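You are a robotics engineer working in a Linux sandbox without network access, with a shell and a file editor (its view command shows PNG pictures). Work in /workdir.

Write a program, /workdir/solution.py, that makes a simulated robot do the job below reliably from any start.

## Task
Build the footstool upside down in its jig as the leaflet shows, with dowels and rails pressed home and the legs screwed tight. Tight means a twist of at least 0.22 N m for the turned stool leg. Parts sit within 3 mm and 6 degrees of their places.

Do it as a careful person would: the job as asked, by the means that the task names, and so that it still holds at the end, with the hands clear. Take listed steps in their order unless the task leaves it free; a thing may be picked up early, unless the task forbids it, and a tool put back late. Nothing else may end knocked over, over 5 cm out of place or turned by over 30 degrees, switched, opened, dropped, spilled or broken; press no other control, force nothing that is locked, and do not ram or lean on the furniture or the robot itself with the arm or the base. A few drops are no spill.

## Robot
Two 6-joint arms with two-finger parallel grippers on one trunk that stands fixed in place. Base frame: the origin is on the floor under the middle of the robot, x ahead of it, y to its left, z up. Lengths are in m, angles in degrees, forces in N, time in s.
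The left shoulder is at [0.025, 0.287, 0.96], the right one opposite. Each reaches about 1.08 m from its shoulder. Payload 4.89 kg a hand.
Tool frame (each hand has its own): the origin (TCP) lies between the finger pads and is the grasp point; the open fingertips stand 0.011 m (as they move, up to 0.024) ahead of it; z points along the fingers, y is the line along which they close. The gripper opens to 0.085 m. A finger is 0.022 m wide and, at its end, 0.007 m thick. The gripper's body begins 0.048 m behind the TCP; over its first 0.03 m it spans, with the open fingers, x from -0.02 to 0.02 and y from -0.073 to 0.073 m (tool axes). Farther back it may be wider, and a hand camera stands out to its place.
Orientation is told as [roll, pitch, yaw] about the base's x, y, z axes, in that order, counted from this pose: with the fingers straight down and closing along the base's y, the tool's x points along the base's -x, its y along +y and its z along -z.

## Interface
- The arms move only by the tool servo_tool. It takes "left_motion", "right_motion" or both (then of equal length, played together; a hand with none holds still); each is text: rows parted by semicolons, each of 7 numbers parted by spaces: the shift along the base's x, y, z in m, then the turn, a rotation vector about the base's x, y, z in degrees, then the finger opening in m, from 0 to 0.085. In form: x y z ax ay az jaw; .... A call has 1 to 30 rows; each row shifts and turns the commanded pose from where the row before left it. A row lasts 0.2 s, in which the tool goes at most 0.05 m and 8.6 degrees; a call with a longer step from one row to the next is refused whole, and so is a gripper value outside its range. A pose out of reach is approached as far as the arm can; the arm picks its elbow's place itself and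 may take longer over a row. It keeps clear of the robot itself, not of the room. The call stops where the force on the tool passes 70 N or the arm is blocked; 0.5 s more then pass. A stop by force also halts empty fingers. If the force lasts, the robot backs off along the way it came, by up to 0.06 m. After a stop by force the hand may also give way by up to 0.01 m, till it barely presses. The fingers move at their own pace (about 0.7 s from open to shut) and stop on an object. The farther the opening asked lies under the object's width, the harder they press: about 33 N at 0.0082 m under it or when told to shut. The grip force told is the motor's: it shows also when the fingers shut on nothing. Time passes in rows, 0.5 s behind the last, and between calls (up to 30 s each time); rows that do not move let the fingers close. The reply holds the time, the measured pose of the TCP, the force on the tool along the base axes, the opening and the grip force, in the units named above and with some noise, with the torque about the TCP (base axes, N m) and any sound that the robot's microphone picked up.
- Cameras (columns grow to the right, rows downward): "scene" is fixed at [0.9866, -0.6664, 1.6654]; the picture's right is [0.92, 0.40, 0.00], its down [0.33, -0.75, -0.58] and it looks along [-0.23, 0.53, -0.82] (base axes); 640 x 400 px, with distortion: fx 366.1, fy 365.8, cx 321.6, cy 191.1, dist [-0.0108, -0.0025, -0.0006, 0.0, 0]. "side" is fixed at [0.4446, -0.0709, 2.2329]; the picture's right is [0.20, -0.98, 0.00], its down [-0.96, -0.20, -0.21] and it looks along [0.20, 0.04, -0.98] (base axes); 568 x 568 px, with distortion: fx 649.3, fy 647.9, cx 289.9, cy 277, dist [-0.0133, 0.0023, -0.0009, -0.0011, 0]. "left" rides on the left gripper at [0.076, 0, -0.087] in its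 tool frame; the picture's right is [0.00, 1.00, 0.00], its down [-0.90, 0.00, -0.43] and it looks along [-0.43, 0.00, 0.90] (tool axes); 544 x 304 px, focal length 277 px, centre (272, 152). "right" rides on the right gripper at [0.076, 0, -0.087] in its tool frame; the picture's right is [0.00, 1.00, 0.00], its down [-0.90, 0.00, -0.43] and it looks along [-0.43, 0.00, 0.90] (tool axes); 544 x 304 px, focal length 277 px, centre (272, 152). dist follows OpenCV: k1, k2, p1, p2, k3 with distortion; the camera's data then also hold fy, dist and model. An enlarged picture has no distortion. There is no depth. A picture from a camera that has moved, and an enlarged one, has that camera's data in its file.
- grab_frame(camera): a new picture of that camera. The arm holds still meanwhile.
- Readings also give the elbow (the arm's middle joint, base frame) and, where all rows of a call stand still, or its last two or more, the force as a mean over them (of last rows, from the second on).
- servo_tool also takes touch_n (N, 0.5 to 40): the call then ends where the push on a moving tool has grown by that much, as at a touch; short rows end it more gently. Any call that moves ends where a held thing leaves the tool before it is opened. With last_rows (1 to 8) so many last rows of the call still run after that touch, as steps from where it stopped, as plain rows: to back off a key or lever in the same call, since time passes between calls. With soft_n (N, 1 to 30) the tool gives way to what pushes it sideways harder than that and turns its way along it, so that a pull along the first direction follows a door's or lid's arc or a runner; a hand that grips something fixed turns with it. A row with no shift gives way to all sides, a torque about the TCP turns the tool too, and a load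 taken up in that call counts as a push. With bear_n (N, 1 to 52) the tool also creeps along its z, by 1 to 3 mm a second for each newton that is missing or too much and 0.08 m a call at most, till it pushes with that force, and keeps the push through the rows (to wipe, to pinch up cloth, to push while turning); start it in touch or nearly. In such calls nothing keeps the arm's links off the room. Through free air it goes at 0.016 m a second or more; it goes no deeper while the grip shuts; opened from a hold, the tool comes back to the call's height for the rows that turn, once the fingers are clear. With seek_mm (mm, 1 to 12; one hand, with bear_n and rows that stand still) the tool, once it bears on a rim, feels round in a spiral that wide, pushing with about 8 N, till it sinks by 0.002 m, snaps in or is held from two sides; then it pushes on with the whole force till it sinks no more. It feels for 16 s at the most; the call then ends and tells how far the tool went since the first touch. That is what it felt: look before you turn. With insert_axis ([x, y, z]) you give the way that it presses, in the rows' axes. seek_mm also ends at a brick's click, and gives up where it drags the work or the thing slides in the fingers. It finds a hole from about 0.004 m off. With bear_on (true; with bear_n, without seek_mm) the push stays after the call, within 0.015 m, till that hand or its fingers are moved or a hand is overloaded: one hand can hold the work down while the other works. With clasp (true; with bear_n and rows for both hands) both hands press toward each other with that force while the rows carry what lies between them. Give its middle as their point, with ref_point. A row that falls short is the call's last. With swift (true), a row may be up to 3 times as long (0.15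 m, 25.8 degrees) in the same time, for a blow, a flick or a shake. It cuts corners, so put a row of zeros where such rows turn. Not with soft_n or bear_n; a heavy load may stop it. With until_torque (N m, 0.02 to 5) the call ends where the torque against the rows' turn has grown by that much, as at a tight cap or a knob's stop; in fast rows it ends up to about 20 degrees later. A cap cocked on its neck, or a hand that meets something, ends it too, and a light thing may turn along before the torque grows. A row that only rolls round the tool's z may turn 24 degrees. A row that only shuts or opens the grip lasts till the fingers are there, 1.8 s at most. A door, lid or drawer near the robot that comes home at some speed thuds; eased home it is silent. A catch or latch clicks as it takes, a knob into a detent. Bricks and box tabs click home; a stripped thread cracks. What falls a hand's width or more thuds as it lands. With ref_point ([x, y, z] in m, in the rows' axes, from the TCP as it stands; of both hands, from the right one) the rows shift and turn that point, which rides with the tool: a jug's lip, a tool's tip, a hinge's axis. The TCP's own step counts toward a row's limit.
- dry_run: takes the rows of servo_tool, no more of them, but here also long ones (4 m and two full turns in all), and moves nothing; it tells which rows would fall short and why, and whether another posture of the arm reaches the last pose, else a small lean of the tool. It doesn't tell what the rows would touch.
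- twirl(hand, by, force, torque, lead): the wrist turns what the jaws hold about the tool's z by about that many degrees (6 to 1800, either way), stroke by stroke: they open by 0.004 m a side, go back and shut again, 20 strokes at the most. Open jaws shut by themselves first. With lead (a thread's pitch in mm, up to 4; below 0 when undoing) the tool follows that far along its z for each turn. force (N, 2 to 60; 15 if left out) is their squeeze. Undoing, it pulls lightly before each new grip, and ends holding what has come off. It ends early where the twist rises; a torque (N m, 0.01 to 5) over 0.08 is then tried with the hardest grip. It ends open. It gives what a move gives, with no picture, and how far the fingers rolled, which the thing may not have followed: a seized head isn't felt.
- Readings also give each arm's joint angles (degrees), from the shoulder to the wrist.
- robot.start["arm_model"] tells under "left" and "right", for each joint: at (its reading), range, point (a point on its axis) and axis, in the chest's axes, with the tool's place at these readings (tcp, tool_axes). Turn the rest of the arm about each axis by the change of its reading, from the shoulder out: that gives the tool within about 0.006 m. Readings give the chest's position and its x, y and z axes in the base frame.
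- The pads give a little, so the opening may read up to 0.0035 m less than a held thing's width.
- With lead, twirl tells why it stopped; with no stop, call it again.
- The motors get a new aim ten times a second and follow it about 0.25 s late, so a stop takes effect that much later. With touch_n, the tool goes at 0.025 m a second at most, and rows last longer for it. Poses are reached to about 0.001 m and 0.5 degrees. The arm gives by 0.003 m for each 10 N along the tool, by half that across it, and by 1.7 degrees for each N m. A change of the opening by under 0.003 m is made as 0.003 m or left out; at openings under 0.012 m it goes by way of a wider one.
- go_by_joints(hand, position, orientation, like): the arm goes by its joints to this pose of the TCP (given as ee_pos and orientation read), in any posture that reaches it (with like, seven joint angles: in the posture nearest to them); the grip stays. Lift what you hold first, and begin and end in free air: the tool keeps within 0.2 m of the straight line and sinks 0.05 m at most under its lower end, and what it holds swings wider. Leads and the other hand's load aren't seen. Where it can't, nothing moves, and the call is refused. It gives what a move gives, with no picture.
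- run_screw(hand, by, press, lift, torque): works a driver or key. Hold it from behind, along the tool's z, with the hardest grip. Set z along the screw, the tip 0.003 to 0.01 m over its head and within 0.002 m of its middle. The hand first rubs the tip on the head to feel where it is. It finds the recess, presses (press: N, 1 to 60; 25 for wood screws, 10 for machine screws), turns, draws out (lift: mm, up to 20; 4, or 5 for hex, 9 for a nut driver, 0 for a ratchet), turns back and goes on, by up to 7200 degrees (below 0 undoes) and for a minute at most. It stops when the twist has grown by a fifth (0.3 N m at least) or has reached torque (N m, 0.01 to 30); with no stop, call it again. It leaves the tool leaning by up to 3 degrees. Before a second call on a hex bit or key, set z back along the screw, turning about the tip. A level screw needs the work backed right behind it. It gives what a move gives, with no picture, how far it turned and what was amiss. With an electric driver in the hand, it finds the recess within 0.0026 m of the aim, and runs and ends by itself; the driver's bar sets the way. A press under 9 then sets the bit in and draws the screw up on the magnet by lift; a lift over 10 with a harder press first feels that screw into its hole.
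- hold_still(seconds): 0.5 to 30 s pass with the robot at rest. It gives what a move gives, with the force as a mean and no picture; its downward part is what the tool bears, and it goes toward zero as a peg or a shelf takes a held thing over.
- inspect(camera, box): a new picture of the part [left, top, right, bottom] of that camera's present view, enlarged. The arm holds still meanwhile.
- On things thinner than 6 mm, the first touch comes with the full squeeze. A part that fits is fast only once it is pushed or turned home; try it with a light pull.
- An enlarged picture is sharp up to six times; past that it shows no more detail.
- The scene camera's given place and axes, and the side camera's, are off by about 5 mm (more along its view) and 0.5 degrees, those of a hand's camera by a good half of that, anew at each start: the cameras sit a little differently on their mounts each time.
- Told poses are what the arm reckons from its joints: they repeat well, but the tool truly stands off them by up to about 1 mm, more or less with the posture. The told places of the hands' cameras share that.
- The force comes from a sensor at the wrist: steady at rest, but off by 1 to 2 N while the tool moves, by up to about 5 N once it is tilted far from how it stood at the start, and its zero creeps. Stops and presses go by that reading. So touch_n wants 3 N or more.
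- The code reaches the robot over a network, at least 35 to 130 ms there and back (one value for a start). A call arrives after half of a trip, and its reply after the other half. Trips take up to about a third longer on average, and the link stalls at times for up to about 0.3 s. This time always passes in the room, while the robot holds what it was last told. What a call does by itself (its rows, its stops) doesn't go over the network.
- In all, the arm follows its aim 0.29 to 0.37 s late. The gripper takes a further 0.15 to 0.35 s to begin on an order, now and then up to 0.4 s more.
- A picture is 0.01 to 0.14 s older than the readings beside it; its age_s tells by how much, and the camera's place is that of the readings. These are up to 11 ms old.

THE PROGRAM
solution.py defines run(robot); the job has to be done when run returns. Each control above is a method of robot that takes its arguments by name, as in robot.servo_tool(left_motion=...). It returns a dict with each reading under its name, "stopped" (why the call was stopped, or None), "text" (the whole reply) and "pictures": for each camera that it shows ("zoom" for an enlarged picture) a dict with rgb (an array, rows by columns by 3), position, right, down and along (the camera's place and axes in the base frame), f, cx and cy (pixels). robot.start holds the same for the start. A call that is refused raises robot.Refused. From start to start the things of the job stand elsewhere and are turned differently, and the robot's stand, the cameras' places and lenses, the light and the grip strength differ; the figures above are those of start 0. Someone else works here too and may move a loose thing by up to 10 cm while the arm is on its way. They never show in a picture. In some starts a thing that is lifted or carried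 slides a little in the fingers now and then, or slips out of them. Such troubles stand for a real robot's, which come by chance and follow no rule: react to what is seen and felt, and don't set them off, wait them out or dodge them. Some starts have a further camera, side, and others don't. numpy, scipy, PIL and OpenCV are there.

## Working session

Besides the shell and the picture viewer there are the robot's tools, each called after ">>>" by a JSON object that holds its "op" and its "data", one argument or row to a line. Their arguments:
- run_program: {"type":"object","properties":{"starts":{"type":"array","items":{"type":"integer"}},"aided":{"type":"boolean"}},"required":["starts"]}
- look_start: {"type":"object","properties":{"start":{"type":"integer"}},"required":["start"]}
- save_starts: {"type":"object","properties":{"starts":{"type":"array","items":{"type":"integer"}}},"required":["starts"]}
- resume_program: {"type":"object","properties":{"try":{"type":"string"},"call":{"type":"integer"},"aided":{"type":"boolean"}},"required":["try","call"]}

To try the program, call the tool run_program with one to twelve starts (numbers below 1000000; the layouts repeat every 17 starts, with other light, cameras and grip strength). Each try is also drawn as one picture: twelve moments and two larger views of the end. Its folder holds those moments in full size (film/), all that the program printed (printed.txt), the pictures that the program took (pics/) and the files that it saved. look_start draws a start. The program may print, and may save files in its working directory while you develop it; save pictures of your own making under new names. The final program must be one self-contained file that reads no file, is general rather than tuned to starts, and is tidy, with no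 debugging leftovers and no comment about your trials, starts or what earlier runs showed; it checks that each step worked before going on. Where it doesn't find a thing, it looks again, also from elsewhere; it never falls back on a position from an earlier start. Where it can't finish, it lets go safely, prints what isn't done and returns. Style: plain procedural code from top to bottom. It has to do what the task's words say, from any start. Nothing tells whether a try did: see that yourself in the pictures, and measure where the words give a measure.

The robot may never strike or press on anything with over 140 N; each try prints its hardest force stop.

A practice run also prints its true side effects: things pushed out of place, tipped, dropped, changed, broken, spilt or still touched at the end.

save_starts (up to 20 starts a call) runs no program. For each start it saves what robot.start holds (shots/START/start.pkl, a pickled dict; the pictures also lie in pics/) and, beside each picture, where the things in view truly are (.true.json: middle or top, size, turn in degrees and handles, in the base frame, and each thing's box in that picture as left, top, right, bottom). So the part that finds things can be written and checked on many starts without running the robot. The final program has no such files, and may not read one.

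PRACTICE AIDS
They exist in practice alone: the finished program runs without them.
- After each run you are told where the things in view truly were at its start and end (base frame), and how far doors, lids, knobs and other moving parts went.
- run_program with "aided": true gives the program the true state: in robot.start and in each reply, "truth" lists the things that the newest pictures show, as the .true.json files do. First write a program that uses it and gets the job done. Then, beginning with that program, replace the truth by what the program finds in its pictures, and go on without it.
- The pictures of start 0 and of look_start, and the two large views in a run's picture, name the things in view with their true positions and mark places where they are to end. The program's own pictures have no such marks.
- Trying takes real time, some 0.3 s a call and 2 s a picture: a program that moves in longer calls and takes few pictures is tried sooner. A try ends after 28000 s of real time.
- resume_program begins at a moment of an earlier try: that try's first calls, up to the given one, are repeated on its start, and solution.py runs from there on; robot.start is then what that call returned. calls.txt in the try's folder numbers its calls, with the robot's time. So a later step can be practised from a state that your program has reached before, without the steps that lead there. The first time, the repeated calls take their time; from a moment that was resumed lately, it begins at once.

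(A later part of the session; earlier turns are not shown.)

```bash
cd /workdir && cat src/55_stock.py src/60_planning.py
```

```text
# ---------------------------------------------------------------- keeping the model of the bench true

LANES = (-0.48, -0.27, -0.06, 0.2, 0.48)
ROWS = ((0.52, 0.74, -0.04), (0.76, 0.74, 0.06), (0.74, 0.96, -0.06), (0.97, 0.96, 0.04))
OTHER_LANES = (-0.64, -0.38, -0.16, 0.08, 0.34, 0.64)
OTHER_ROWS = ((0.45, 0.66, 0.04), (0.88, 0.74, -0.04), (0.84, 1.08, 0.04))


def relocate(group, motion):
    for thing in group:
        thing.pose = motion @ thing.pose


def steady(part):
    """Takes the noise out of the pose of a part that stands or lies level on the bench or the seat."""
    axis = part.pose[:3, 2]
    level_axis = np.sign(axis[2]) * UP if abs(axis[2]) > 0.7 else unit(axis * (1, 1, 0))
    level = turned(part.pose, np.degrees(np.cross(axis, level_axis)), part.pose[:3, 3])
    if length(apply(level, part.shape.corners) - apply(part.pose, part.shape.corners)).max() < 0.0022:
        part.pose = level
    for ground in (job.bench_z, job.bench_z + SEAT_THICKNESS):
        if abs(bottom_of(part) - ground) < 0.002:
            part.pose = shifted(part.pose, (ground - bottom_of(part)) * UP)


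def follow_seat(views):
    """Moves the model of the stool to where the views show it, as the seat has some play in the jig."""
    relocate(stool(), pose((job.bench_z + SEAT_THICKNESS - job.seat.pose[2, 3]) * UP))
    spread = (0.002, 0.002, 0.0003, 1e-4, 1e-4, 0.4)
    relocate(stool(), best_motion(stool(), views, job.things, spread, REACHES, job.seat.pose).motion)


def height_in(place, views, part=None):
    """How high over its place the views show a part that is engaged there; None if they show none."""
    goal, found = job.seat.pose @ place.local, []
    probe = part or new_thing(place.kind, goal)
    believed = probe.pose
    for height in np.arange(0.001, HANDLING[place.kind].engaged + 0.004, 0.004):
        probe.pose = shifted(goal, height * UP)
        found.append(fit(probe, views, (0.0005, 0.0005, 0.003, 0.15, 0.15, 0.5), REACHES[1:]))
    probe.pose = believed
    best = max(found, key=lambda thing: thing.score + 0.3 * thing.firmness)
    offsets = apply(best.pose, best.shape.corners) - apply(goal, best.shape.corners)
    lowest = best.shape.corners[:, 2] < best.shape.corners[:, 2].min() + 0.002
    plain = best.score * (1 + 12 / (best.evidence + 3)) > (0.36 if place.kind == "dowel" else 0.52)
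    if not plain or length(offsets[lowest, :2].mean(axis=0)) > 0.003 or not is_upright(best):
        return None
    return offsets[:, 2].mean() + np.ptp(offsets[:, 2]) / 4


def take_stock(views, area, thorough):
    """Brings the model up to date with new views: what is still there, what has gone and what is new."""
    follow_seat(views)
    for thing in loose(*RESTS):
        spread = LYING if thing.kind == "dowel" and abs(thing.pose[2, 2]) < 0.02 else UPRIGHT
        found = weigh(fit(thing, views, spread if thing.kind in PARTS else LEVEL), views, without(job.things, thing))
        if found.score < (0.42 if found.evidence > 100 else -0.2):
            job.things = without(job.things, thing, *thing.fittings)
        elif found.evidence > 100:
            relocate([thing] + thing.fittings, found.pose @ inverse(thing.pose))
    for place in open_places():
        goal = job.seat.pose @ place.local
        if sum(in_view(view, new_thing(place.kind, goal)) for view in views) >= 3:
            job.things, place.part = without(job.things, place.part), None
            height = height_in(place, views) if missing(place.kind) else None
            if height is not None:
                place.part = new_thing(place.kind, shifted(goal, height * UP))
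                job.things.append(place.part)
    identify(views, area, thorough)
    for part in loose():
        if "rail" in part.kind:
            turn_holes_right(part, views)
        steady(part)
    job.just_looked = True


def open_places():
    """The places that are still to be done in the leaflet's present step."""
    to_do = [place for place in job.places if not place.done]
    return [place for place in to_do if place.kind == to_do[0].kind]


def look_again(spot):
    """Looks round a spot, and then farther afield for as long as a part is missing."""
    spot = np.append(np.clip(spot[:2], (job.bench_front + 0.05, -0.6), (1.05, 0.6)), job.bench_z)
    lanes = sorted(LANES, key=lambda y: abs(y - spot[1]))
    near = length(grid(*map(np.arange, MAP_SIZE)) * CELL + MAP_CORNER - spot[:2]).reshape(MAP_SIZE) < 0.2
    views = look_round(spot, 0.32, [min(HANDS, key=lambda hand: length(BASE[hand] - spot))])
    take_stock(views, near, False)
    for some, rows, thorough in ((lanes[:2], ROWS, False), (lanes[2:], ROWS, True), (OTHER_LANES, OTHER_ROWS, True)):
        if any(map(missing, PARTS)):
            views += sweep(sorted(some), rows)
            take_stock(views, job.inset > 0, thorough)


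def survey():
    """Finds the bench and the seat, calibrates the cameras on the seat, and finds all the other things."""
    views = []
    for lanes, rows in ((LANES, ROWS), (OTHER_LANES, OTHER_ROWS)):
        views += sweep(lanes, rows)
        find_bench(views)
        for seat_thing in candidates("seat", RESTS["seat"], (0,), False, views, level_maps(views), job.inset > 0, 1)[:1]:
            calibrate(seat_thing, views)
            job.seat = seat_thing if fit(seat_thing, views, LEVEL).score > 0.4 else None
        if job.seat:
            break
    else:
        raise Trouble("the seat is not to be seen", None)
    job.things, job.bench_z = with_fittings(job.seat), job.seat.pose[2, 3] - SEAT_THICKNESS
    identify(views, job.inset > 0, True)
    views += look_round(job.seat.pose[:3, 3], 0.24)
    before = job.seat.pose
    calibrate(job.seat, views)
    job.seat.pose = pose(job.seat.pose[:3, 3], turn_between(np.eye(4), job.seat.pose) * UP)
    relocate(job.seat.fittings, job.seat.pose @ inverse(before))
    job.bench_z = job.seat.pose[2, 3] - SEAT_THICKNESS
    take_stock(views, job.inset > 0, True)
    if any(map(missing, PARTS)):
        take_stock(views + sweep(OTHER_LANES, OTHER_ROWS), job.inset > 0, True)


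def has_changed(view, spot):
    """Whether a view shows, near a spot, bare bench in place of a part or wood in place of the bench."""
    if any(bench_share(part, [view]) > 0.35 for part in loose() if distance(part, spot) < 0.15):
        return True
    camera, wood = camera_pose(view), view.masks[::3, ::3, 2] > 0
    pixels = 3 * np.argwhere(wood)[:, ::-1]
    rays = np.column_stack([(pixels - view.centre) / view.focal, np.ones(len(pixels))]) @ camera[:3, :3].T
    points = camera[:3, 3] + rays * (camera[2, 3] - job.bench_z) / np.maximum(-rays[:, 2:], 0.01)
    stray = np.zeros(wood.shape, dtype=np.uint8)
    stray[wood] = ((length(points - spot) < 0.15) & (job.inset[tuple(cells(points).T)] > 0.02)
                   & ~hidden(points, camera[:3, 3], job.things))
    return cv2.erode(stray, np.ones((4, 4))).sum() > 3


# ---------------------------------------------------------------- choosing grips

JAW_ROOM = 0.008


def grip_pose(tilt, aside, below, roll, width):
    """The tool leaning toward -x, with its fingertips' middle that far along x from a point and below it."""
    return (pose((aside, 0, -below), (0, -tilt, 0)) @ pose(turn=(0, 0, roll)) @ FINGERS_DOWN
            @ pose((0, 0, -fingertip(width))))


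def make_grips(top, width, ways, leans=(0,), for_fitting=True):
    """Grips from a frame on a part's top, closing along its y, for ways of (cost, tilt, aside, below) in mm.

    With a lean, the tool takes the part that much askew, and the part turns toward the pads as they shut."""
    grips = []
    for cost, tilt, aside, below in ways:
        pads = top @ pose((aside / 1000, 0, -below / 2000))
        for roll, lean in grid((0, 180), leans):
            grips.append(SimpleNamespace(
                cost=cost + 0.3 * (roll == 0 and tilt > 0) + abs(lean) / 4, width=width, for_fitting=for_fitting,
                pose=top @ grip_pose(tilt, aside / 1000, below / 1000, roll, width),
                askew=pads @ pose(turn=(lean, 0, 0)) @ inverse(pads),
                opening=width + JAW_ROOM + below / 1000 * np.sin(np.radians(abs(lean)))))
    return grips


def dowel_grips():
    """Grips that put enough of the pads on a dowel. The deep ones, and those end to end, only serve to shift it."""
    ways = []
    for tilt, aside, below in grid((0, 15, 30, 45, 60), (-8, -4.5, -2, 0, 3, 6, 8), (4, 7, 10, 13)):
        axis = np.column_stack([np.zeros((60, 2)), -np.arange(60) / 2000])
        across, _, ahead = apply(inverse(grip_pose(tilt, aside / 1000, below / 1000, 0, 0.01)), axis).T
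        covered = np.sum((np.abs(across) < 0.011) & (ahead < fingertip(0.01))) / 2
        if covered > 5.5 and (abs(aside) < 8 or tilt < 20):
            ways.append((tilt / 22 + abs(aside) / 8 + (abs(aside) > 7) + 0.3 * max(12 - covered, 0), tilt, aside, below))
    deep = [(4 + below / 30, tilt, 3.3 - 11 * np.cos(np.radians(tilt)), below)
            for tilt, below in [*grid((45, 60, 90), (15, 22, 28)), (90, 34)]]
    endwise = [(6 + abs(aside) / 8, 0, aside, below) for aside, below in grid((0, 7.5, -7.5), (8.5, 7))]
    return (make_grips(pose(0.015 * UP), 0.01, ways) + make_grips(pose(0.015 * UP), 0.01, deep, for_fitting=False)
            + make_grips(pose(turn=(90, 0, 0)) @ pose(0.005 * UP), 0.03, endwise, for_fitting=False))


def rail_grips(size):
    """Grips from the rail's top and, to stand one on end that has fallen over, from its other faces."""
    places = (0, -25, 25, -50, *(size / 2 - 20) * np.array([1, -1]))
    ways = [(tilt / 20 + abs(aside) / 25 + 2 * (below < 10), tilt, aside, below)
            for tilt, aside, below in grid((0, 15, 30, 45), places, (18, 8))]
    grips = make_grips(pose(RAIL_HEIGHT / 2 * UP), 0.02, ways, (0, 12, -12, 20, -20))
    ways = [(3 + abs(tilt - 40) / 20 + abs(aside) / 25, tilt, aside, 18 - 11 * np.sin(np.radians(tilt)))
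            for tilt, aside in grid((0, 15, 30, 45), places)]
    for turn, depth, width in ((90, 0.02, RAIL_HEIGHT), (-90, 0.02, RAIL_HEIGHT), (180, RAIL_HEIGHT, 0.02)):
        grips += make_grips(pose(turn=(turn, 0, 0)) @ pose(depth / 2 * UP), width, ways, (0, 15, -15), False)
    return grips


def block_grips():
    """Grips across the block's parallel sides; to fetch it nearer, across a slanted side and a corner; and to tip
    one over that stands on a side, across its flat faces."""
    ways = [(0, 0, 0, 12), (0.7, 15, 0, 12), (1.5, 30, 0, 11), (2.5, 45, 0, 10), (2, 0, 0, 7), (4, 60, 0, 12)]
    slanted = [(2 + tilt / 20, tilt, 12 - 11 * np.cos(np.radians(tilt)), 17) for tilt in (0, 15, 30, 45, 55, 65)]
    grips = []
    for side in (0, 180):
        top = pose((0, 0.0033, BLOCK_HEIGHT / 2), (0, 0, side))
        grips += make_grips(top, 0.035, ways) + make_grips(top, 0.035, ways, (12, -12), for_fitting=False)
        for mirror in (1, -1):
            top = pose((-0.0175 * mirror, 0.0033, BLOCK_HEIGHT / 2), (0, 0, side - 45 * mirror))
            grips += make_grips(top, 0.06, slanted, (0, 8, -8), for_fitting=False)
    ways = [(4 + (below < 0), tilt, 0, below) for tilt, below in grid(range(0, 181, 15), (3, -6))]
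    return grips + make_grips(pose(turn=(-90, 0, 0)), BLOCK_HEIGHT, ways, (0, 18, -18), for_fitting=False)


def leg_grips():
    """Grips on the leg's foot and, for one that is lying, all along it."""
    ways = [(0, 0, 0, 30), (0.6, 15, 0, 30), (1.3, 30, 0, 24), (2.2, 45, 4, 22), (2.6, 60, 6, 60), (2.6, 75, 8, 70),
            (3, 90, 10, 70), (3.5, 90, 5, 70), (4, 60, 6, 18), (4.5, 90, 8, 12), (3.5, 75, 6, 40), (4.5, 90, 4, 40)]
    others = [(4, 115, 6, 80), (5, 135, 4, 80), (5, 90, 6, 105), (6, 90, 6, 138), (6, 115, 4, 135), (6, 90, 3, 15)]
    top = pose(LEG_LENGTH / 2 * UP)
    return make_grips(top, 0.032, ways) + make_grips(top, 0.032, others, for_fitting=False)


def handling(kind, places, spins, grips, other_rest, meets, engaged, touch):
    """How a kind of part is fitted. Its places are in the seat's frame, and spins turn it into a pose that is
    just the same. Where it cannot be stood upright, it is put down in its other rest. It meets its mate, and
    may be let go, at these heights; touch is the push to lower it by."""
    def is_clear(grip):
        balls = gripper_balls(grip.width + JAW_ROOM)
        return np.min(distance(new_thing(kind, inverse(grip.pose)), balls[:, :3]) - balls[:, 3]) > 0.001

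    return SimpleNamespace(places=places, spins=np.array(spins), other_rest=pose(turn=other_rest), meets=meets,
                           grips=sorted(filter(is_clear, grips), key=lambda grip: grip.cost),
                           engaged=engaged, touch=touch)


ROUND = [pose(turn=(0, 0, yaw)) for yaw in range(0, 360, 15)]
OVER = pose(turn=(0, 180, 0))
HANDLING = {kind: handling(kind, *rules) for kind, rules in {
    "dowel": ([pose((x, y, DOWEL_HEIGHT - 0.015)) for x, y in HOLES],
              ROUND + [spin @ OVER for spin in ROUND], dowel_grips(), (0, 90, 0), 0.0125, 0.007, 7),
    "long rail": ([pose((x, 0, RAIL_HEIGHT / 2), (0, 0, 90)) for x in (0.10, -0.10)],
                  ROUND[::12], rail_grips(280), (0, 90, 0), DOWEL_HEIGHT, 0.012, 12),
    "short rail": ([pose((0, y, RAIL_HEIGHT / 2)) for y in (0.13, -0.13)],
                   ROUND[::12], rail_grips(179), (0, 90, 0), RAIL_HEIGHT, 0.012, 12),
    "block": ([pose((x, y, BLOCK_HEIGHT / 2), (0, 0, np.degrees(np.arctan2(-np.sign(x), np.sign(y)))))
               for x, y in STUDS], [np.eye(4), OVER], block_grips(), (13.7, -37.6, 0), STUD_HEIGHT, 0.024, 8),
    "leg": ([pose((x, y, BLOCK_HEIGHT + LEG_LENGTH / 2)) for x, y in STUDS],
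            ROUND, leg_grips(), (0, 91, 0), STUD_HEIGHT - BLOCK_HEIGHT, 0.008, 8),
}.items()}


def stances(hand, ways, opening, things):
    """Ways are rows of stacks of tool poses. For each column: the joints at its first pose, and what it
    costs to go through all its poses, which is infinite where one is out of reach or not clear."""
    joints, reached = solve_arm(hand, np.array(ways))
    bend, roll = np.degrees(joints[..., 2].min(axis=0)), np.degrees(joints[..., 5])
    able = reached.all(axis=0) & (bend > 14) & (np.abs(roll).max(axis=0) < 165) & (np.ptp(roll, axis=0) < 60)
    gaps = np.full(len(able), 0.03)
    for row in joints:
        if able.any():
            gaps[able] = np.minimum(gaps[able], arm_clearance(hand, row[able], opening, things, other_arm=False))
            able &= gaps > 0.0008
    cost = 500 * np.maximum(0.006 - gaps, 0) + 30 * (0.03 - gaps) + np.maximum(35 - bend, 0) / 15
    return joints[0], np.where(able, cost + 0.5 * np.abs(joints[0, :, 4] - np.pi / 2), np.inf)


def way_in(hand, tools):
    """The poses by which a hand comes to a grip, backward from there; in the last one it stands off to look."""
    inward = unit((BASE[hand] - tools[..., :3, 3]) * (1, 1, 0))
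    return [shifted(backed(tools, back), aside * inward)
            for back, aside in ((0, 0), (0.012, 0), (0.03, 0), (0.055, 0.01), (0.08, 0.02))]


def pick_stances(hand, part, grip):
    """The stances for taking a part by a grip, one for each of its spins. They are kept for one step."""
    if (hand, id(grip)) not in part.stances:
        tools = part.pose @ HANDLING[part.kind].spins @ grip.askew @ grip.pose
        ways = way_in(hand, tools) + [shifted(tools, 0.02 * UP)]
        part.stances[hand, id(grip)] = stances(hand, ways, grip.opening, without(job.things, part))
    return part.stances[hand, id(grip)]


def place_stances(hand, kind, goal, heights, grip):
    """The stances for bringing a part down through these heights over a goal, one for each of its spins."""
    ways = [shifted(goal @ HANDLING[kind].spins @ grip.pose, height * UP) for height in heights]
    return stances(hand, ways + [backed(ways[-1], by) for by in (0.02, 0.05)], grip.width + JAW_ROOM, job.things)


def lies_free(part, others):
    """Whether a part can be lifted without lifting one of the other things."""
    lifted = apply(np.array([shifted(part.pose, rise * UP) for rise in (0, 0.008, 0.016, 0.03)]), part.shape.core)
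    gaps = clearance(lifted, 0.0, others)
    return gaps[1:].min() > min(gaps[0], 0) - 0.002


def plan_carry(parts, goal, heights, grips):
    """The cheapest way to take one of the parts to a goal by one of the grips, or None."""
    kind, options = parts[0].kind, []
    spins, parts = HANDLING[kind].spins, [part for part in parts if lies_free(part, without(job.things, part))]
    for grip in grips:
        if options and grip.cost + 0.8 > min(option.cost for option in options):
            break
        for hand in HANDS:
            if not solve_arm(hand, goal @ spins @ grip.pose)[1].any():
                continue
            takeable = [part for part in parts if pick_stances(hand, part, grip)[1].min() < np.inf]
            ends, end_costs = place_stances(hand, kind, goal, heights, grip) if takeable else (None, None)
            for part in takeable:
                starts, start_costs = pick_stances(hand, part, grip)
                costs = grip.cost + start_costs[:, None] + end_costs + 0.3 * length(starts[:, None] - ends)
                costs += sum(3 if old is grip else 1.5 for old in part.tried)
                a, b = np.unravel_index(costs.argmin(), costs.shape)
                if costs[a, b] < np.inf:
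                    options.append(SimpleNamespace(cost=costs[a, b], hand=hand, part=part, grip=grip,
                                                   spin=spins[a], goal=goal @ spins[b], end=ends[b]))
    for plan in sorted(options, key=lambda option: option.cost)[:4]:
        grip = plan.grip
        start = solve_arm(plan.hand, shifted(plan.part.pose @ plan.spin @ grip.askew @ grip.pose, 0.02 * UP))[0]
        if find_path(plan.hand, start, plan.end, grip.width, without(job.things, plan.part),
                     load_of(plan.part, grip.pose), other_arm=False):
            return plan
    return None


def has_room(kind, frame, things):
    return clearance(apply(frame, SHAPES[kind].core)[None], 0.0, things)[0] > 0.01


def plan_fitting(parts, place):
    """The cheapest way to take one of the parts straight to its place, or None."""
    rules, goal = HANDLING[place.kind], job.seat.pose @ place.local
    heights = (rules.meets + 0.025, rules.meets + 0.012, rules.meets, rules.engaged - 0.002)
    grips = [grip for grip in rules.grips if grip.for_fitting]
    return plan_carry(parts, goal, heights, grips) if has_room(place.kind, goal, loose()) else None


def resting(kind, point, upright):
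    """The poses in which a part can be put down on a point: upright, or else lying, on end or about to tip over."""
    turns = ROUND[:1] if upright and len(SHAPES[kind].profile) else ROUND[::2]
    turns = turns if upright else turns @ HANDLING[kind].other_rest
    frames = [shifted(turn, point - bottom_of(new_thing(kind, turn)) * UP) for turn in turns]
    return [frame for frame in frames if has_room(kind, frame, without(job.things, job.seat))
            and job.inset[tuple(cells(apply(frame, SHAPES[kind].corners)).T)].min() > 0.02]


def plan_resting(parts, frame):
    """The cheapest way to put one of the parts down in a pose, or None."""
    return plan_carry(parts, frame, (0.025, 0.012, 0), HANDLING[parts[0].kind].grips)


def can_be_taken(part):
    return lies_free(part, without(job.things, part)) and any(
        pick_stances(hand, part, grip)[1].min() < np.inf for grip in HANDLING[part.kind].grips for hand in HANDS)


def holds_without(gone, test, part):
    """Whether a part would pass a test if some things were gone."""
    things = job.things
    job.things, copy = without(things, part, *gone), new_thing(part.kind, part.pose)
    passed = bool(test(copy))
    job.things = things
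    return passed


def blockers(part, test):
    """A few loose parts without which a part would pass a test; none if that does not help."""
    gone = sorted(without(loose(), part), key=lambda other: -distance(other, part.pose[:3, 3]))
    if not holds_without(gone, test, part):
        return []
    for other in list(gone):
        if holds_without(without(gone, other), test, part):
            gone = without(gone, other)
    return gone


def free_points(kind, liking, count):
    """The points of the bench that are liked best among those with room for a part."""
    room = cv2.distanceTransform(np.uint8(height_map(job.things) == 0), cv2.DIST_L2, 5) * CELL
    points = grid(np.arange(0.5, 1.1, 0.03), np.arange(-0.7, 0.7, 0.03), [job.bench_z])
    room = np.minimum(room, job.inset - 0.03)[tuple(cells(points).T)]
    far = np.min([length(points - BASE[hand]) for hand in HANDS], axis=0)
    likings = liking(points) + 2 * np.minimum(room, SHAPES[kind].radius + 0.06) - 4 * np.maximum(far - 0.8, 0)
    likings[room < min(SHAPES[kind].radius + 0.015, 0.05)], best = -np.inf, []
    while len(best) < count and likings.max() > -np.inf:
        best.append(points[likings.argmax()])
        likings[length(points - best[-1]) < 0.06] = -np.inf
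    return best


def plan_regrip(parts, places):
    """A way to put one of the parts down where either hand can take it on to one of the places, or None."""
    kind = parts[0].kind
    on_seat = apply(job.seat.pose, [(0, 0, 0), (-0.03, 0, 0), (0, -0.05, 0), (0, 0.05, 0)])
    on_bench = free_points(kind, lambda points: -length(points - on_seat[1] + (0.2, 0, 0)), 8)
    rests = [(point, True) for point in (*on_seat, *on_bench)] + [(point, False) for point in on_bench if kind != "block"]
    for point, upright in rests:
        options = []
        for frame in resting(kind, point, upright):
            plan, standing = plan_resting(parts, frame), [new_thing(kind, frame)]
            onward = plan and next(filter(None, (plan_fitting(standing, place) for place in places)), None)
            if onward:
                options.append((plan.cost + onward.cost, plan))
        if options:
            return min(options, key=lambda pair: pair[0])[1]
    return None


def plan_aside(part, keep_clear):
    """A way to put a part down well away from some things and from the arms' way to them, or None."""
    def liking(points):
        spots = [thing.pose[:3, 3] for thing in keep_clear]
        ways = np.vstack([np.linspace(spot, min(BASE.values(), key=lambda base: length(base - spot)), 12)[:5]
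                          for spot in spots])
        away = np.min([distance(thing, points) for thing in keep_clear], axis=0)
        away = np.minimum(away, length(points[:, None, :2] - ways[:, :2]).min(axis=1))
        return 3 * np.minimum(away, 0.18) - 0.5 * length(points - part.pose[:3, 3])

    for upright in (True, False):
        for point in free_points(part.kind, liking, 8):
            plans = list(filter(None, (plan_resting([part], frame) for frame in resting(part.kind, point, upright))))
            if plans:
                return min(plans, key=lambda plan: plan.cost)
    return None


def plan_push(points, part, slide=np.zeros(3), bears=True):
    """The cheapest way to bring shut fingertips down to one of the points and slide on from there, or None. They
    bear on the part, or else keep clear of it on their way down."""
    options = []
    for hand in HANDS:
        for tilt, aside in ((0, 0), (0, 0.008), (15, 0.011), (30, 0.011), (45, 0.011), (52, 0.011)):
            edge = aside * np.array([np.cos(np.radians(tilt)), -np.sin(np.radians(tilt))])
            tools = np.array([pose(point) @ spin @ grip_pose(tilt, *edge, roll, 0.0)
                              for point in points for spin in ROUND for roll in (0, 180)])
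            ways = [shifted(tools, by) for by in (0.025 * UP, 0.012 * UP, *np.outer(np.linspace(0, 1, 4), slide))]
            ways += [backed(ways[0], by) for by in (0.02, 0.04)]
            joints, costs = stances(hand, ways, 0.0, without(job.things, part))
            costs += tilt / 15 + 2 * (tilt == 0 and aside > 0) + 0.5 * length(joints - joints_now(hand))
            if not bears:
                costs += stances(hand, ways[:3], 0.0, [part])[1]
            options.append(SimpleNamespace(cost=costs.min(), hand=hand, tool=tools[costs.argmin()], slide=slide,
                                           bears=bears))
    best = min(options, key=lambda option: option.cost)
    return best if best.cost < np.inf else None


def plan_shove(part):
    """A way to push a low part that cannot be gripped toward where it can be, or None. A round one is best rolled
    from above, a short way at a time; otherwise the fingertips go down behind it."""
    others, middle, axis = without(job.things, part), part.pose[:3, 3], part.pose[:3, 2]
    core, low = apply(part.pose, part.shape.core), np.append(middle[:2], (middle[2] + bottom_of(part)) / 2)
    ways = apply(pose(turn=np.degrees(np.arctan2(axis[1], axis[0])) * UP), circle(16))
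    slides = np.array([far * way for far in (0.015, 0.025, 0.04, 0.06) for way in ways])
    rolls = (np.abs(slides @ axis) < 0.001) * (len(part.shape.profile) > 0 and abs(axis[2]) < 0.2)
    gaps = np.array([clearance(core + 0.002 * UP + np.linspace(0, 1, 11)[:, None, None] * slide, 0.0, others)
                     for slide in slides])
    far = np.min([length(middle + slides - BASE[hand]) for hand in HANDS], axis=0)
    merits = 3 * gaps[:, -1] - 2 * np.maximum(far, 0.9) - 0.3 * length(slides) + 0.1 * rolls
    for k in [k for k in np.argsort(-merits) if gaps[k].min() > min(gaps[k, 0], 0.004) - 0.002][:24]:
        moved, way = new_thing(part.kind, shifted(part.pose, slides[k])), unit(slides[k])
        if job.inset[tuple(cells(moved.pose[:3, 3]))] > 0.04 and holds_without([part], can_be_taken, moved):
            line = low - np.outer(np.arange(0, 0.2, 0.001), way)
            behind = [line[np.argmax(distance(part, line) > gap)] for gap in (0.012, 0.017)]
            ridge = [middle + height * axis + radius * UP for height, radius, _, _ in part.shape.profile[4:-4]]
            push = (rolls[k] and plan_push(ridge[::len(ridge) // 4], part, 0.016 * way)
                    or top_of(part) - bottom_of(part) < 0.09 and plan_push(behind, part, slides[k] + 0.004 * way, False))
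            if push:
                return push
    return None


def plan_strokes(leg, goal):
    """The hand, and the tool's poses along the longest clockwise stroke round a leg, for screwing it on."""
    options = []
    for hand in HANDS:
        for tilt, below in ((0, 0.03), (10, 0.03), (20, 0.03), (30, 0.024), (40, 0.02)):
            for roll in (0, 180):
                grip = shifted(grip_pose(tilt, 0, below, roll, 0.03), (LEG_LENGTH / 2 + 0.003) * UP)
                tools = np.array([goal @ pose(turn=(0, 0, yaw)) @ grip for yaw in range(0, -360, -8)])
                joints, costs = stances(hand, [tools, backed(tools, 0.05)], 0.05, without(job.things, leg))
                for first in range(len(tools)):
                    run = (first + np.arange(29)) % len(tools)
                    smooth = np.append(True, np.abs(np.diff(joints[run], axis=0)).max(axis=1) < 0.5)
                    run = run[np.logical_and.accumulate(smooth & (costs[run] < 3))]
                    if len(run) > 4:
                        options.append((40 / len(run) + tilt / 30 + costs[run].max()
                                        + 0.1 * length(joints[first] - joints_now(hand)), hand, tools[run]))
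    if not options:
        raise Trouble("a leg cannot be reached for turning", goal[:3, 3])
    return min(options, key=lambda option: option[0])[1:]
```

```bash
cd /workdir && cat src/70_handling.py src/80_run.py
```

```text
# ---------------------------------------------------------------- picking up and putting down

def approach(hand, tool):
    """Goes in along the fingers to a pose, and stops if something is in the way. The wrist's reading is
    unsteady at a long reach, so a touch counts only when it comes again."""
    touches = 0
    for targets in (way_in(hand, tool)[2:0:-1], [tool]):
        while (send(hand, steps_through([tool_now(hand), *targets], 0.005) + still(1), touch_n=5 + 2 * touches)
               and length(tool_now(hand)[:3, 3] - targets[-1][:3, 3]) > 0.003):
            touches, targets = touches + 1, targets[-1:]
            if touches > 2:
                raise Trouble("the fingers met something on the way", tool[:3, 3])


def grip_firmly(hand, kind, width):
    """Shuts the fingers and checks that what they hold is about as wide as it should be."""
    opening = job.opening[hand]
    set_opening(hand, 0.0)
    if not 0.8 * width + 0.0008 < job.reading[hand + "_grip_width"] < 1.1 * width + 0.003:
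        set_opening(hand, opening)
        raise Trouble(f"the fingers did not close on the {kind}", tool_now(hand)[:3, 3])


def centred(grip, planned):
    """A grip as the flat pads allow it: a part can only slide along them and swing between them."""
    off = inverse(planned) @ grip
    return planned @ pose(off[:3, 3] * (1, 0, 1), turn_between(np.eye(4), off) * (0, 1, 0))


def pick(plan):
    """Takes a last look at a part from close by, grips it and lifts it a little."""
    hand, part, grip = plan.hand, plan.part, plan.grip
    part.tried.append(grip)
    job.snapped = False
    part.pose, spot = part.pose @ plan.spin, part.pose[:3, 3]
    come_to(hand, way_in(hand, part.pose @ grip.askew @ grip.pose)[-1], grip.opening)
    view, just_looked, job.just_looked = look(hand), job.just_looked, False
    found = fit(part, [view], (0.003, 0.003, 0.0003, 0.5, 0.5, 3))
    job.misses.append(spot)
    if found.score < (0.1 if just_looked else 0.2):
        raise Trouble(f"the {part.kind} is not where it was", spot)
    part.pose = found.pose
    if not just_looked and has_changed(view, spot):
        raise Trouble("something has been moved", spot)
    approach(hand, part.pose @ grip.askew @ grip.pose)
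    grip_firmly(hand, part.kind, grip.width)
    job.misses = [miss for miss in job.misses if length(miss - spot) > 0.012]
    origin = part.pose @ grip.askew
    job.hold = SimpleNamespace(hand=hand, part=part, grip=centred(inverse(origin) @ tool_now(hand), grip.pose),
                               planned=grip.pose, width=job.reading[hand + "_grip_width"], origin=origin)
    move(hand, shifted(tool_now(hand), 0.02 * UP), 0.007)


def release(hand):
    """Opens the fingers and draws them back."""
    job.hold, width = None, job.hold.width
    set_opening(hand, width + JAW_ROOM + 0.001)
    move(hand, backed(tool_now(hand), 0.05), 0.015)


def lower(hand, tool, touch):
    """Goes gently down to a pose, or till the push is that many newtons."""
    return move(hand, tool, max(0.001, length(tool[:3, 3] - tool_now(hand)[:3, 3]) / 28), touch_n=touch)


def shove(push):
    """Pushes or rolls a part along with the shut fingertips, and looks where it went."""
    hand = push.hand
    come_to(hand, shifted(push.tool, 0.025 * UP), 0.0)
    lower(hand, shifted(push.tool, -0.005 * push.bears * UP), 4)
    start = shifted(tool_now(hand), -0.002 * push.bears * UP)
    send(hand, steps_through([tool_now(hand), start, shifted(start, push.slide)], 0.0025) + still(1), touch_n=12)
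    move(hand, shifted(tool_now(hand), 0.025 * UP - 0.002 * unit(push.slide)), 0.007)
    look_again(push.tool[:3, 3])


def put_down(goal):
    """Stands the held part down in a pose."""
    hand, part = job.hold.hand, job.hold.part
    travel(hand, shifted(goal, 0.025 * UP) @ job.hold.grip)
    move(hand, shifted(goal, 0.015 * UP) @ job.hold.grip)
    lower(hand, shifted(goal, -0.002 * UP) @ job.hold.grip, 4)
    release(hand)
    part.pose = goal


# ---------------------------------------------------------------- setting a part in its place

def sights(part, goal):
    """What the watching camera enlarges: the foot of a part over its place, or both ends of a rail."""
    reach = 0.7 * part.shape.corners[:, 0].max() if "rail" in part.kind else 0
    low = bottom_of(part) if part.kind == "leg" else part.pose[2, 3]
    height = 0.7 * low + 0.3 * bottom_of(new_thing(part.kind, goal)) - goal[2, 3]
    return shifted(goal, height * UP)[:3, 3] + np.unique([-reach, reach])[:, None] * goal[:3, 0]


def post_watcher(hand, part, goal):
    """Takes a hand's camera to where it has a clear side view of a part, across the other hand's fingers."""
    target, tool = sights(part, goal).mean(axis=0), tool_now(OTHER[hand])
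    points = apply(part.pose, part.shape.corners)
    points = points[points[:, 2] < points[:, 2].min() + 0.005][::3]
    points = np.vstack([points, points + 0.006 * UP, points - 0.01 * UP, sights(part, goal)])
    centres, radii = robot_balls(OTHER[hand])
    now = tool_now(hand) @ CAMERA
    eyes = [now[:3, 3]] if unit(target - now[:3, 3]) @ now[:3, 2] > 0.97 and length(target - now[:3, 3]) < 0.5 else []
    stays = len(eyes)
    eyes += [target + far * unit(out + slope * UP) for far in (0.27, 0.35, 0.44) for slope in (0.4, 0.6, 0.9)
             for out in circle(24) if length(target + far * out - BASE[hand]) < 1.0]
    costs = []
    for eye in eyes:
        rays, line = unit(points - eye), unit(eye - target)
        along = rays @ (centres - eye).T
        covered = (dot(centres - eye, centres - eye) - along ** 2 < radii ** 2) & (along < length(points - eye)[:, None])
        covered = covered.any(axis=1) | hidden(points, eye, without(job.things, part))
        costs.append(3 * covered.mean() - 1.5 * min(abs(line @ tool[:3, 1]), 0.7) + line[2]
                     + 2 * length(eye - target) + 0.5 * length(eye - now[:3, 3])
                     + 4 * max(MIRROR[hand] * (eye - target)[1], 0))
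    if stays and costs[0] < min(costs) + 0.5:
        return True
    return aim_camera(hand, [eyes[k] for k in np.argsort(costs)[:80]], target)


def stool_views(hand, part, goal, watched):
    """Views of a part. The stool is lined up on the working hand's view, and the watcher's views on the stool."""
    own = look(hand)
    follow_seat([own])
    if not watched:
        return [own]
    views = [look(OTHER[hand], point, 0.035 if part.kind == "dowel" else 0.055) for point in sights(part, goal)]
    spread = (0.0015, 0.0015, 0.0002, 0.2, 0.2, 0.1)
    motion = best_motion(without(stool(), part), views, job.things, spread, REACHES, camera_pose(views[0])).motion
    for view in views:
        view.correction = inverse(motion)
    return [own] + views


def find_in_hand(views):
    """Finds how the held part sits between the fingers, which may have let it slide or swing."""
    hold, tool = job.hold, tool_now(job.hold.hand)
    pads, believed, found = tool @ pose((0, 0, 0.015)), tool @ inverse(centred(hold.grip, hold.planned)), []
    for slide, swing in sorted(grid((0, 0.005, -0.005, 0.01), (0, 7, -7, 14, -14)).tolist(),
                               key=lambda start: abs(start[0]) * 1000 + abs(start[1])):
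        hold.part.pose = shifted(turned(believed, swing * pads[:3, 1], pads[:3, 3]), -slide * UP)
        found.append(fit(hold.part, views, (0.003, 0.0001, 0.003, 0.02, 5, 0.1), REACHES, pads))
        found[-1].merit = found[-1].score + 0.5 * found[-1].firmness - 0.1 * (len(found) > 1)
        if found[0].merit > 0.72:
            break
    best = max(found, key=lambda thing: thing.merit)
    hold.part.pose = best.pose if best.score > 0.3 else believed
    hold.grip = inverse(hold.part.pose) @ tool
    if best.score <= 0.3:
        raise Trouble(f"the {hold.part.kind} has turned in the fingers", tool[:3, 3])


def set_in(place, goal):
    """Lines the held part up over its place, lowers it, and lets go once it is seen to be engaged."""
    hand, part, rules = job.hold.hand, job.hold.part, HANDLING[place.kind]
    others, local = without(job.things, part), inverse(job.seat.pose) @ goal

    def part_at(height):
        return shifted(job.seat.pose @ local, height * UP)

    def tool_at(height):
        return part_at(height) @ job.hold.grip

    def part_height():
        return part.pose[2, 3] - part_at(0)[2, 3]

    travel(hand, tool_at(rules.meets + 0.025), 0.03)
    move(hand, tool_at(rules.meets + 0.015))
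    watched = post_watcher(OTHER[hand], part, goal)
    find_in_hand(stool_views(hand, part, part_at(0), watched))
    for attempt in range(4):
        for _ in range(3):
            joints, reached = solve_arm(hand, np.array([tool_at(rules.meets + 0.01), tool_at(rules.engaged)]))
            if not reached.all() or arm_clearance(hand, joints, job.hold.width, others, other_arm=False).min() < -0.0015:
                raise Trouble(f"the {part.kind} sits badly in the fingers", goal[:3, 3])
            move(hand, tool_at(rules.meets + 0.01), 0.01)
            move(hand, tool_at(rules.meets + 0.005), 0.002)
            find_in_hand(stool_views(hand, part, part_at(0), watched))
            off = apply(part.pose, part.shape.corners) - apply(part_at(part_height()), part.shape.corners)
            if length(off).max() < 0.0006 + 0.005 * part.shape.radius:
                break
        heights = np.arange(0, rules.engaged, 0.001)
        gaps = arm_clearance(hand, solve_arm(hand, np.array([tool_at(h) for h in heights]))[0], job.hold.width, others)
        floor = heights[gaps < 0.0015].max(initial=-0.002)
        move(hand, tool_at(rules.meets + 0.002), 0.001)
        lower(hand, tool_at(floor), rules.touch)
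        if part_height() > rules.engaged and attempt:
            send(hand, still(3), bear_n=rules.touch + 3, seek_mm=3, insert_axis=[0, 0, -1])
        if part_height() < rules.engaged + 0.001:
            height = height_in(place, stool_views(hand, part, part_at(0), watched), part)
            height = part_height() if job.snapped else height
            if height is not None and height < rules.engaged + 0.002:
                release(hand)
                place.part, part.pose = part, shifted(job.seat.pose @ place.local, height * UP)
                return
        move(hand, shifted(tool_now(hand), (rules.meets + 0.01 - part_height()) * UP), 0.005)
        find_in_hand(stool_views(hand, part, part_at(0), watched))
    raise Trouble(f"the {part.kind} does not go into its place", goal[:3, 3])


# ---------------------------------------------------------------- pressing and screwing home

def press(place, spots, force):
    """Pushes a part down with shut fingertips, on one of the spots of its top."""
    goal, top = job.seat.pose @ place.local, place.part.shape.corners[:, 2].max()
    push = plan_push(apply(goal, [(x, y, top) for x, y in spots]), place.part)
    if push is None:
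        raise Trouble(f"the {place.kind} cannot be reached for pressing", goal[:3, 3])
    over = top_of(place.part) - goal[2, 3] - top
    come_to(push.hand, shifted(push.tool, (over + 0.015) * UP), 0.0)
    move(push.hand, shifted(push.tool, (over + 0.004) * UP), 0.005)
    lower(push.hand, shifted(push.tool, -(0.004 + force / 2000) * UP), force)
    lifted = shifted(push.tool, (over + 0.02) * UP)
    send(push.hand, steps_through([tool_now(push.hand), lifted, backed(lifted, 0.04)], 0.01) + still(1))
    return push.hand


def twist_on(leg, hand):
    """The torque with which a hand turns a leg clockwise, as its wrist reads it."""
    lever = tool_now(hand)[:3, 3] - leg.pose[:3, 3]
    return job.reading[hand + "_wrist_torque"][2] + np.cross(lever, job.reading[hand + "_force"])[2]


def screw_tight(place):
    """Turns a leg clockwise, stroke by stroke, till the fingers twist it well beyond what counts as tight."""
    leg, seat_before = place.part, job.seat.pose
    hand, stroke = plan_strokes(leg, job.seat.pose @ place.local)
    come_to(hand, backed(stroke[0], 0.05), 0.05)
    follow_seat([look(hand)])
    stroke = job.seat.pose @ inverse(seat_before) @ stroke
    angles = np.arange(len(stroke)) * length(turn_between(stroke[0], stroke[1]))
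    sinking = (angles / 360 * THREAD_PITCH + np.minimum(angles / 60, 1) * 0.001)[:, None]
    rows, wanted = steps_through(shifted(stroke, -sinking * UP), swing=8.5), TIGHT + 0.12
    approach(hand, stroke[0])
    for _ in range(int(7 * 360 / angles[-1]) + 4):
        grip_firmly(hand, "leg", 0.03)
        if not send(hand, rows, until_torque=TIGHT + 0.03):
            set_opening(hand, 0.04)
            send(hand, [-row for row in rows[::-1]] + still(1))
            continue
        twists = []
        for _ in range(3):
            move(hand, turned(tool_now(hand), -2.5 * UP, leg.pose[:3, 3]))
            twists.append(twist_on(leg, hand))
        set_opening(hand, 0.04)
        if np.median(twists) - twist_on(leg, hand) > wanted:
            move(hand, backed(tool_now(hand), 0.05), 0.015)
            return hand
        reached = np.argmin([length(turn_between(tool, tool_now(hand))) for tool in stroke])
        send(hand, steps_through([tool_now(hand), *stroke[:reached + 1][::-1]], swing=8.5) + still(1))
        wanted = max(wanted - 0.03, TIGHT + 0.04)
    raise Trouble("the leg does not come tight", leg.pose[:3, 3])


def is_home(place, hand):
    """Looks whether a part is all the way down in its place."""
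    goal, part = job.seat.pose @ place.local, place.part
    height = height_in(place, stool_views(hand, part, goal, post_watcher(OTHER[hand], part, goal)), part)
    if height is None:
        raise Trouble(f"the {place.kind} is not seen in its place", goal[:3, 3])
    place.done = height <= 0.0015
    part.pose = shifted(job.seat.pose @ place.local, (0 if place.done else height) * UP)
    return place.done


def finish(place, hand=None):
    """Brings a part that is engaged in its place all the way home. Dowels and rails snap as they get there;
    a block mostly slides there by itself."""
    if place.kind == "leg":
        hand = screw_tight(place)
    elif place.kind == "block":
        if hand and is_home(place, hand):
            return
        hand = press(place, [(0.02, -0.012), (-0.02, -0.012), (0, -0.016)], 20)
    else:
        end = place.part.shape.corners[:, 0].max() / 2
        for x in (0, 0) if place.kind == "dowel" else (0, end, -end):
            if hand is None or not job.snapped:
                hand = press(place, [(x, 0)], 40)
    job.snapped = False
    if not is_home(place, hand):
        raise Trouble(f"the {place.kind} does not go home", place.part.pose[:3, 3])


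# ---------------------------------------------------------------- the job

def carry_aside(plan):
    pick(plan)
    put_down(plan.goal)
    plan.part.tried, plan.part.shifts = [], plan.part.shifts + 1
    if plan.part.kind == "block" and not is_upright(plan.part):
        job.things = without(job.things, plan.part)
        look_again(plan.goal[:3, 3])


def stand_aside(things, keep_clear):
    """Puts the first of the things that can be moved in a free spot, and tells whether there was one."""
    for thing in things:
        plan = thing.shifts < 4 and can_be_taken(thing) and plan_aside(thing, [job.seat, thing, *keep_clear])
        if plan:
            carry_aside(plan)
            return True
    return False


def work_free(parts):
    """Makes one of the parts easier to get at: moves what is in the way, or shoves it out. False if it cannot."""
    in_the_way = [blockers(part, can_be_taken) for part in parts]
    if any(stand_aside(things, parts) for things in sorted(in_the_way, key=len)):
        return True
    for part in parts:
        push = part.shifts < 6 and not can_be_taken(part) and plan_shove(part)
        if push:
            part.shifts += 1
            shove(push)
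            return True
    in_the_way = sum(in_the_way + [blockers(part, plan_shove) for part in parts], [])
    return any(stand_aside([thing] + blockers(thing, can_be_taken), parts) for thing in in_the_way)


def next_step():
    """Does the next thing that can be done; False if there is none."""
    places = open_places()
    for place in places:
        if place.part:
            finish(place)
            return True
    for part in loose():
        part.stances = {}
    parts = loose(places[0].kind)
    covers = [leg for leg in loose("leg") if not is_upright(leg) and bottom_of(leg) > job.bench_z + 0.005]
    for cover in sorted(covers, key=lambda leg: -top_of(leg)) if any(map(missing, PARTS)) else ():
        spot = cover.pose[:3, 3]
        if stand_aside([cover], loose()):
            look_again(spot)
            return True
    if not parts:
        return False
    base = min(BASE.values(), key=lambda base: sum(length(part.pose[:3, 3] - base) for part in parts))
    places.sort(key=lambda place: -length((job.seat.pose @ place.local)[:3, 3] - base))
    for place in places:
        plan = plan_fitting(parts, place)
        if plan:
            pick(plan)
            set_in(place, plan.goal)
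            finish(place, plan.hand)
            return True
    plan = any(map(can_be_taken, parts)) and plan_regrip(parts, places)
    if plan:
        carry_aside(plan)
        return True
    near_seat = [part for part in without(loose(), *parts) if distance(job.seat, part.pose[:3, 3]) < 0.1]
    return stand_aside(parts, []) or work_free(parts) or stand_aside(near_seat, parts)


def clear_hands():
    """Puts a held part back, or else down where it is, and draws the hands out from among the parts."""
    if job.hold:
        hand = job.hold.hand
        try:
            move(hand, shifted(tool_now(hand), 0.02 * UP), 0.007)
            put_down(job.hold.origin)
        except Trouble:
            if job.hold:
                lower(hand, shifted(tool_now(hand), (job.bench_z - bottom_of(job.hold.part)) * UP), 4)
                release(hand)
    for hand in HANDS:
        if arm_clearance(hand, [joints_now(hand)], job.opening[hand], job.things, other_arm=False)[0] < 0.012:
            move(hand, backed(tool_now(hand), 0.05), 0.005, touch_n=10)


def build():
    """Works through the leaflet's steps; after a step that went wrong it clears the hands and looks again. It
    gives up when the same thing keeps going wrong and no further part gets home."""
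    spot, mishaps = None, collections.Counter()
    for _ in range(5 * len(job.places)):
        if not open_places() or max(mishaps.values(), default=0) > 6:
            return
        try:
            if spot is not None:
                clear_hands()
                look_again(spot)
            spot, kind = None, open_places()[0].kind
            if not next_step():
                job.misses = []
                raise Trouble(f"no {kind} is to be had", (loose(kind) + [job.seat])[0].pose[:3, 3])
        except Trouble as trouble:
            mishap, spot = trouble.args
            mishaps[mishap, sum(place.done for place in job.places)] += 1
            print(f"Looking again: {mishap}.")


def run(robot):
    vars(job).update(
        robot=robot, reading=robot.start, plain=robot.start["pictures"], chance=np.random.default_rng(0),
        opening=dict.fromkeys(HANDS, OPEN), mount=dict.fromkeys(HANDS, np.eye(4)), bench_warmth=dict.fromkeys(HANDS, 0),
        bench_z=BENCH_HEIGHT, bench_front=MAP_CORNER[0], things=[], misses=[], seat=None, hold=None, snapped=False,
        places=[SimpleNamespace(kind=kind, local=local, part=None, done=False)
                for kind in PARTS for local in HANDLING[kind].places])
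    for stage in (survey, build, clear_hands, lambda: park("left"), lambda: park("right")):
        try:
            if job.seat or stage is not build:
                stage()
        except (Trouble, robot.Refused) as trouble:
            print(f"Stopped: {trouble.args[0]}.")
    undone = [place.kind for place in job.places if not place.done]
    print("Not done: " + ", ".join(f"{undone.count(kind)} x {kind}" for kind in PARTS if kind in undone) + "."
          if undone else "The footstool is built.")
```

```bash
cd /workdir && export OMP_NUM_THREADS=1 OPENBLAS_NUM_THREADS=1; (timeout 560 python dev/t10.py "range(0,9)" > v/t10a.txt 2>&1 &) ; timeout 560 python dev/t10.py "range(9,17)" > v/t10b.txt 2>&1; sleep 20; tail -n 30 v/t10a.txt v/t10b.txt | cut -c1-220
```

```text
==> v/t10a.txt <==
Traceback (most recent call last):
  File "/workdir/dev/t10.py", line 43, in <module>
    _drag=drag
          ^^^^
NameError: name 'drag' is not defined. Did you mean: 'draw'?

==> v/t10b.txt <==
Traceback (most recent call last):
  File "/workdir/dev/t10.py", line 43, in <module>
    _drag=drag
          ^^^^
NameError: name 'drag' is not defined. Did you mean: 'draw'?
```

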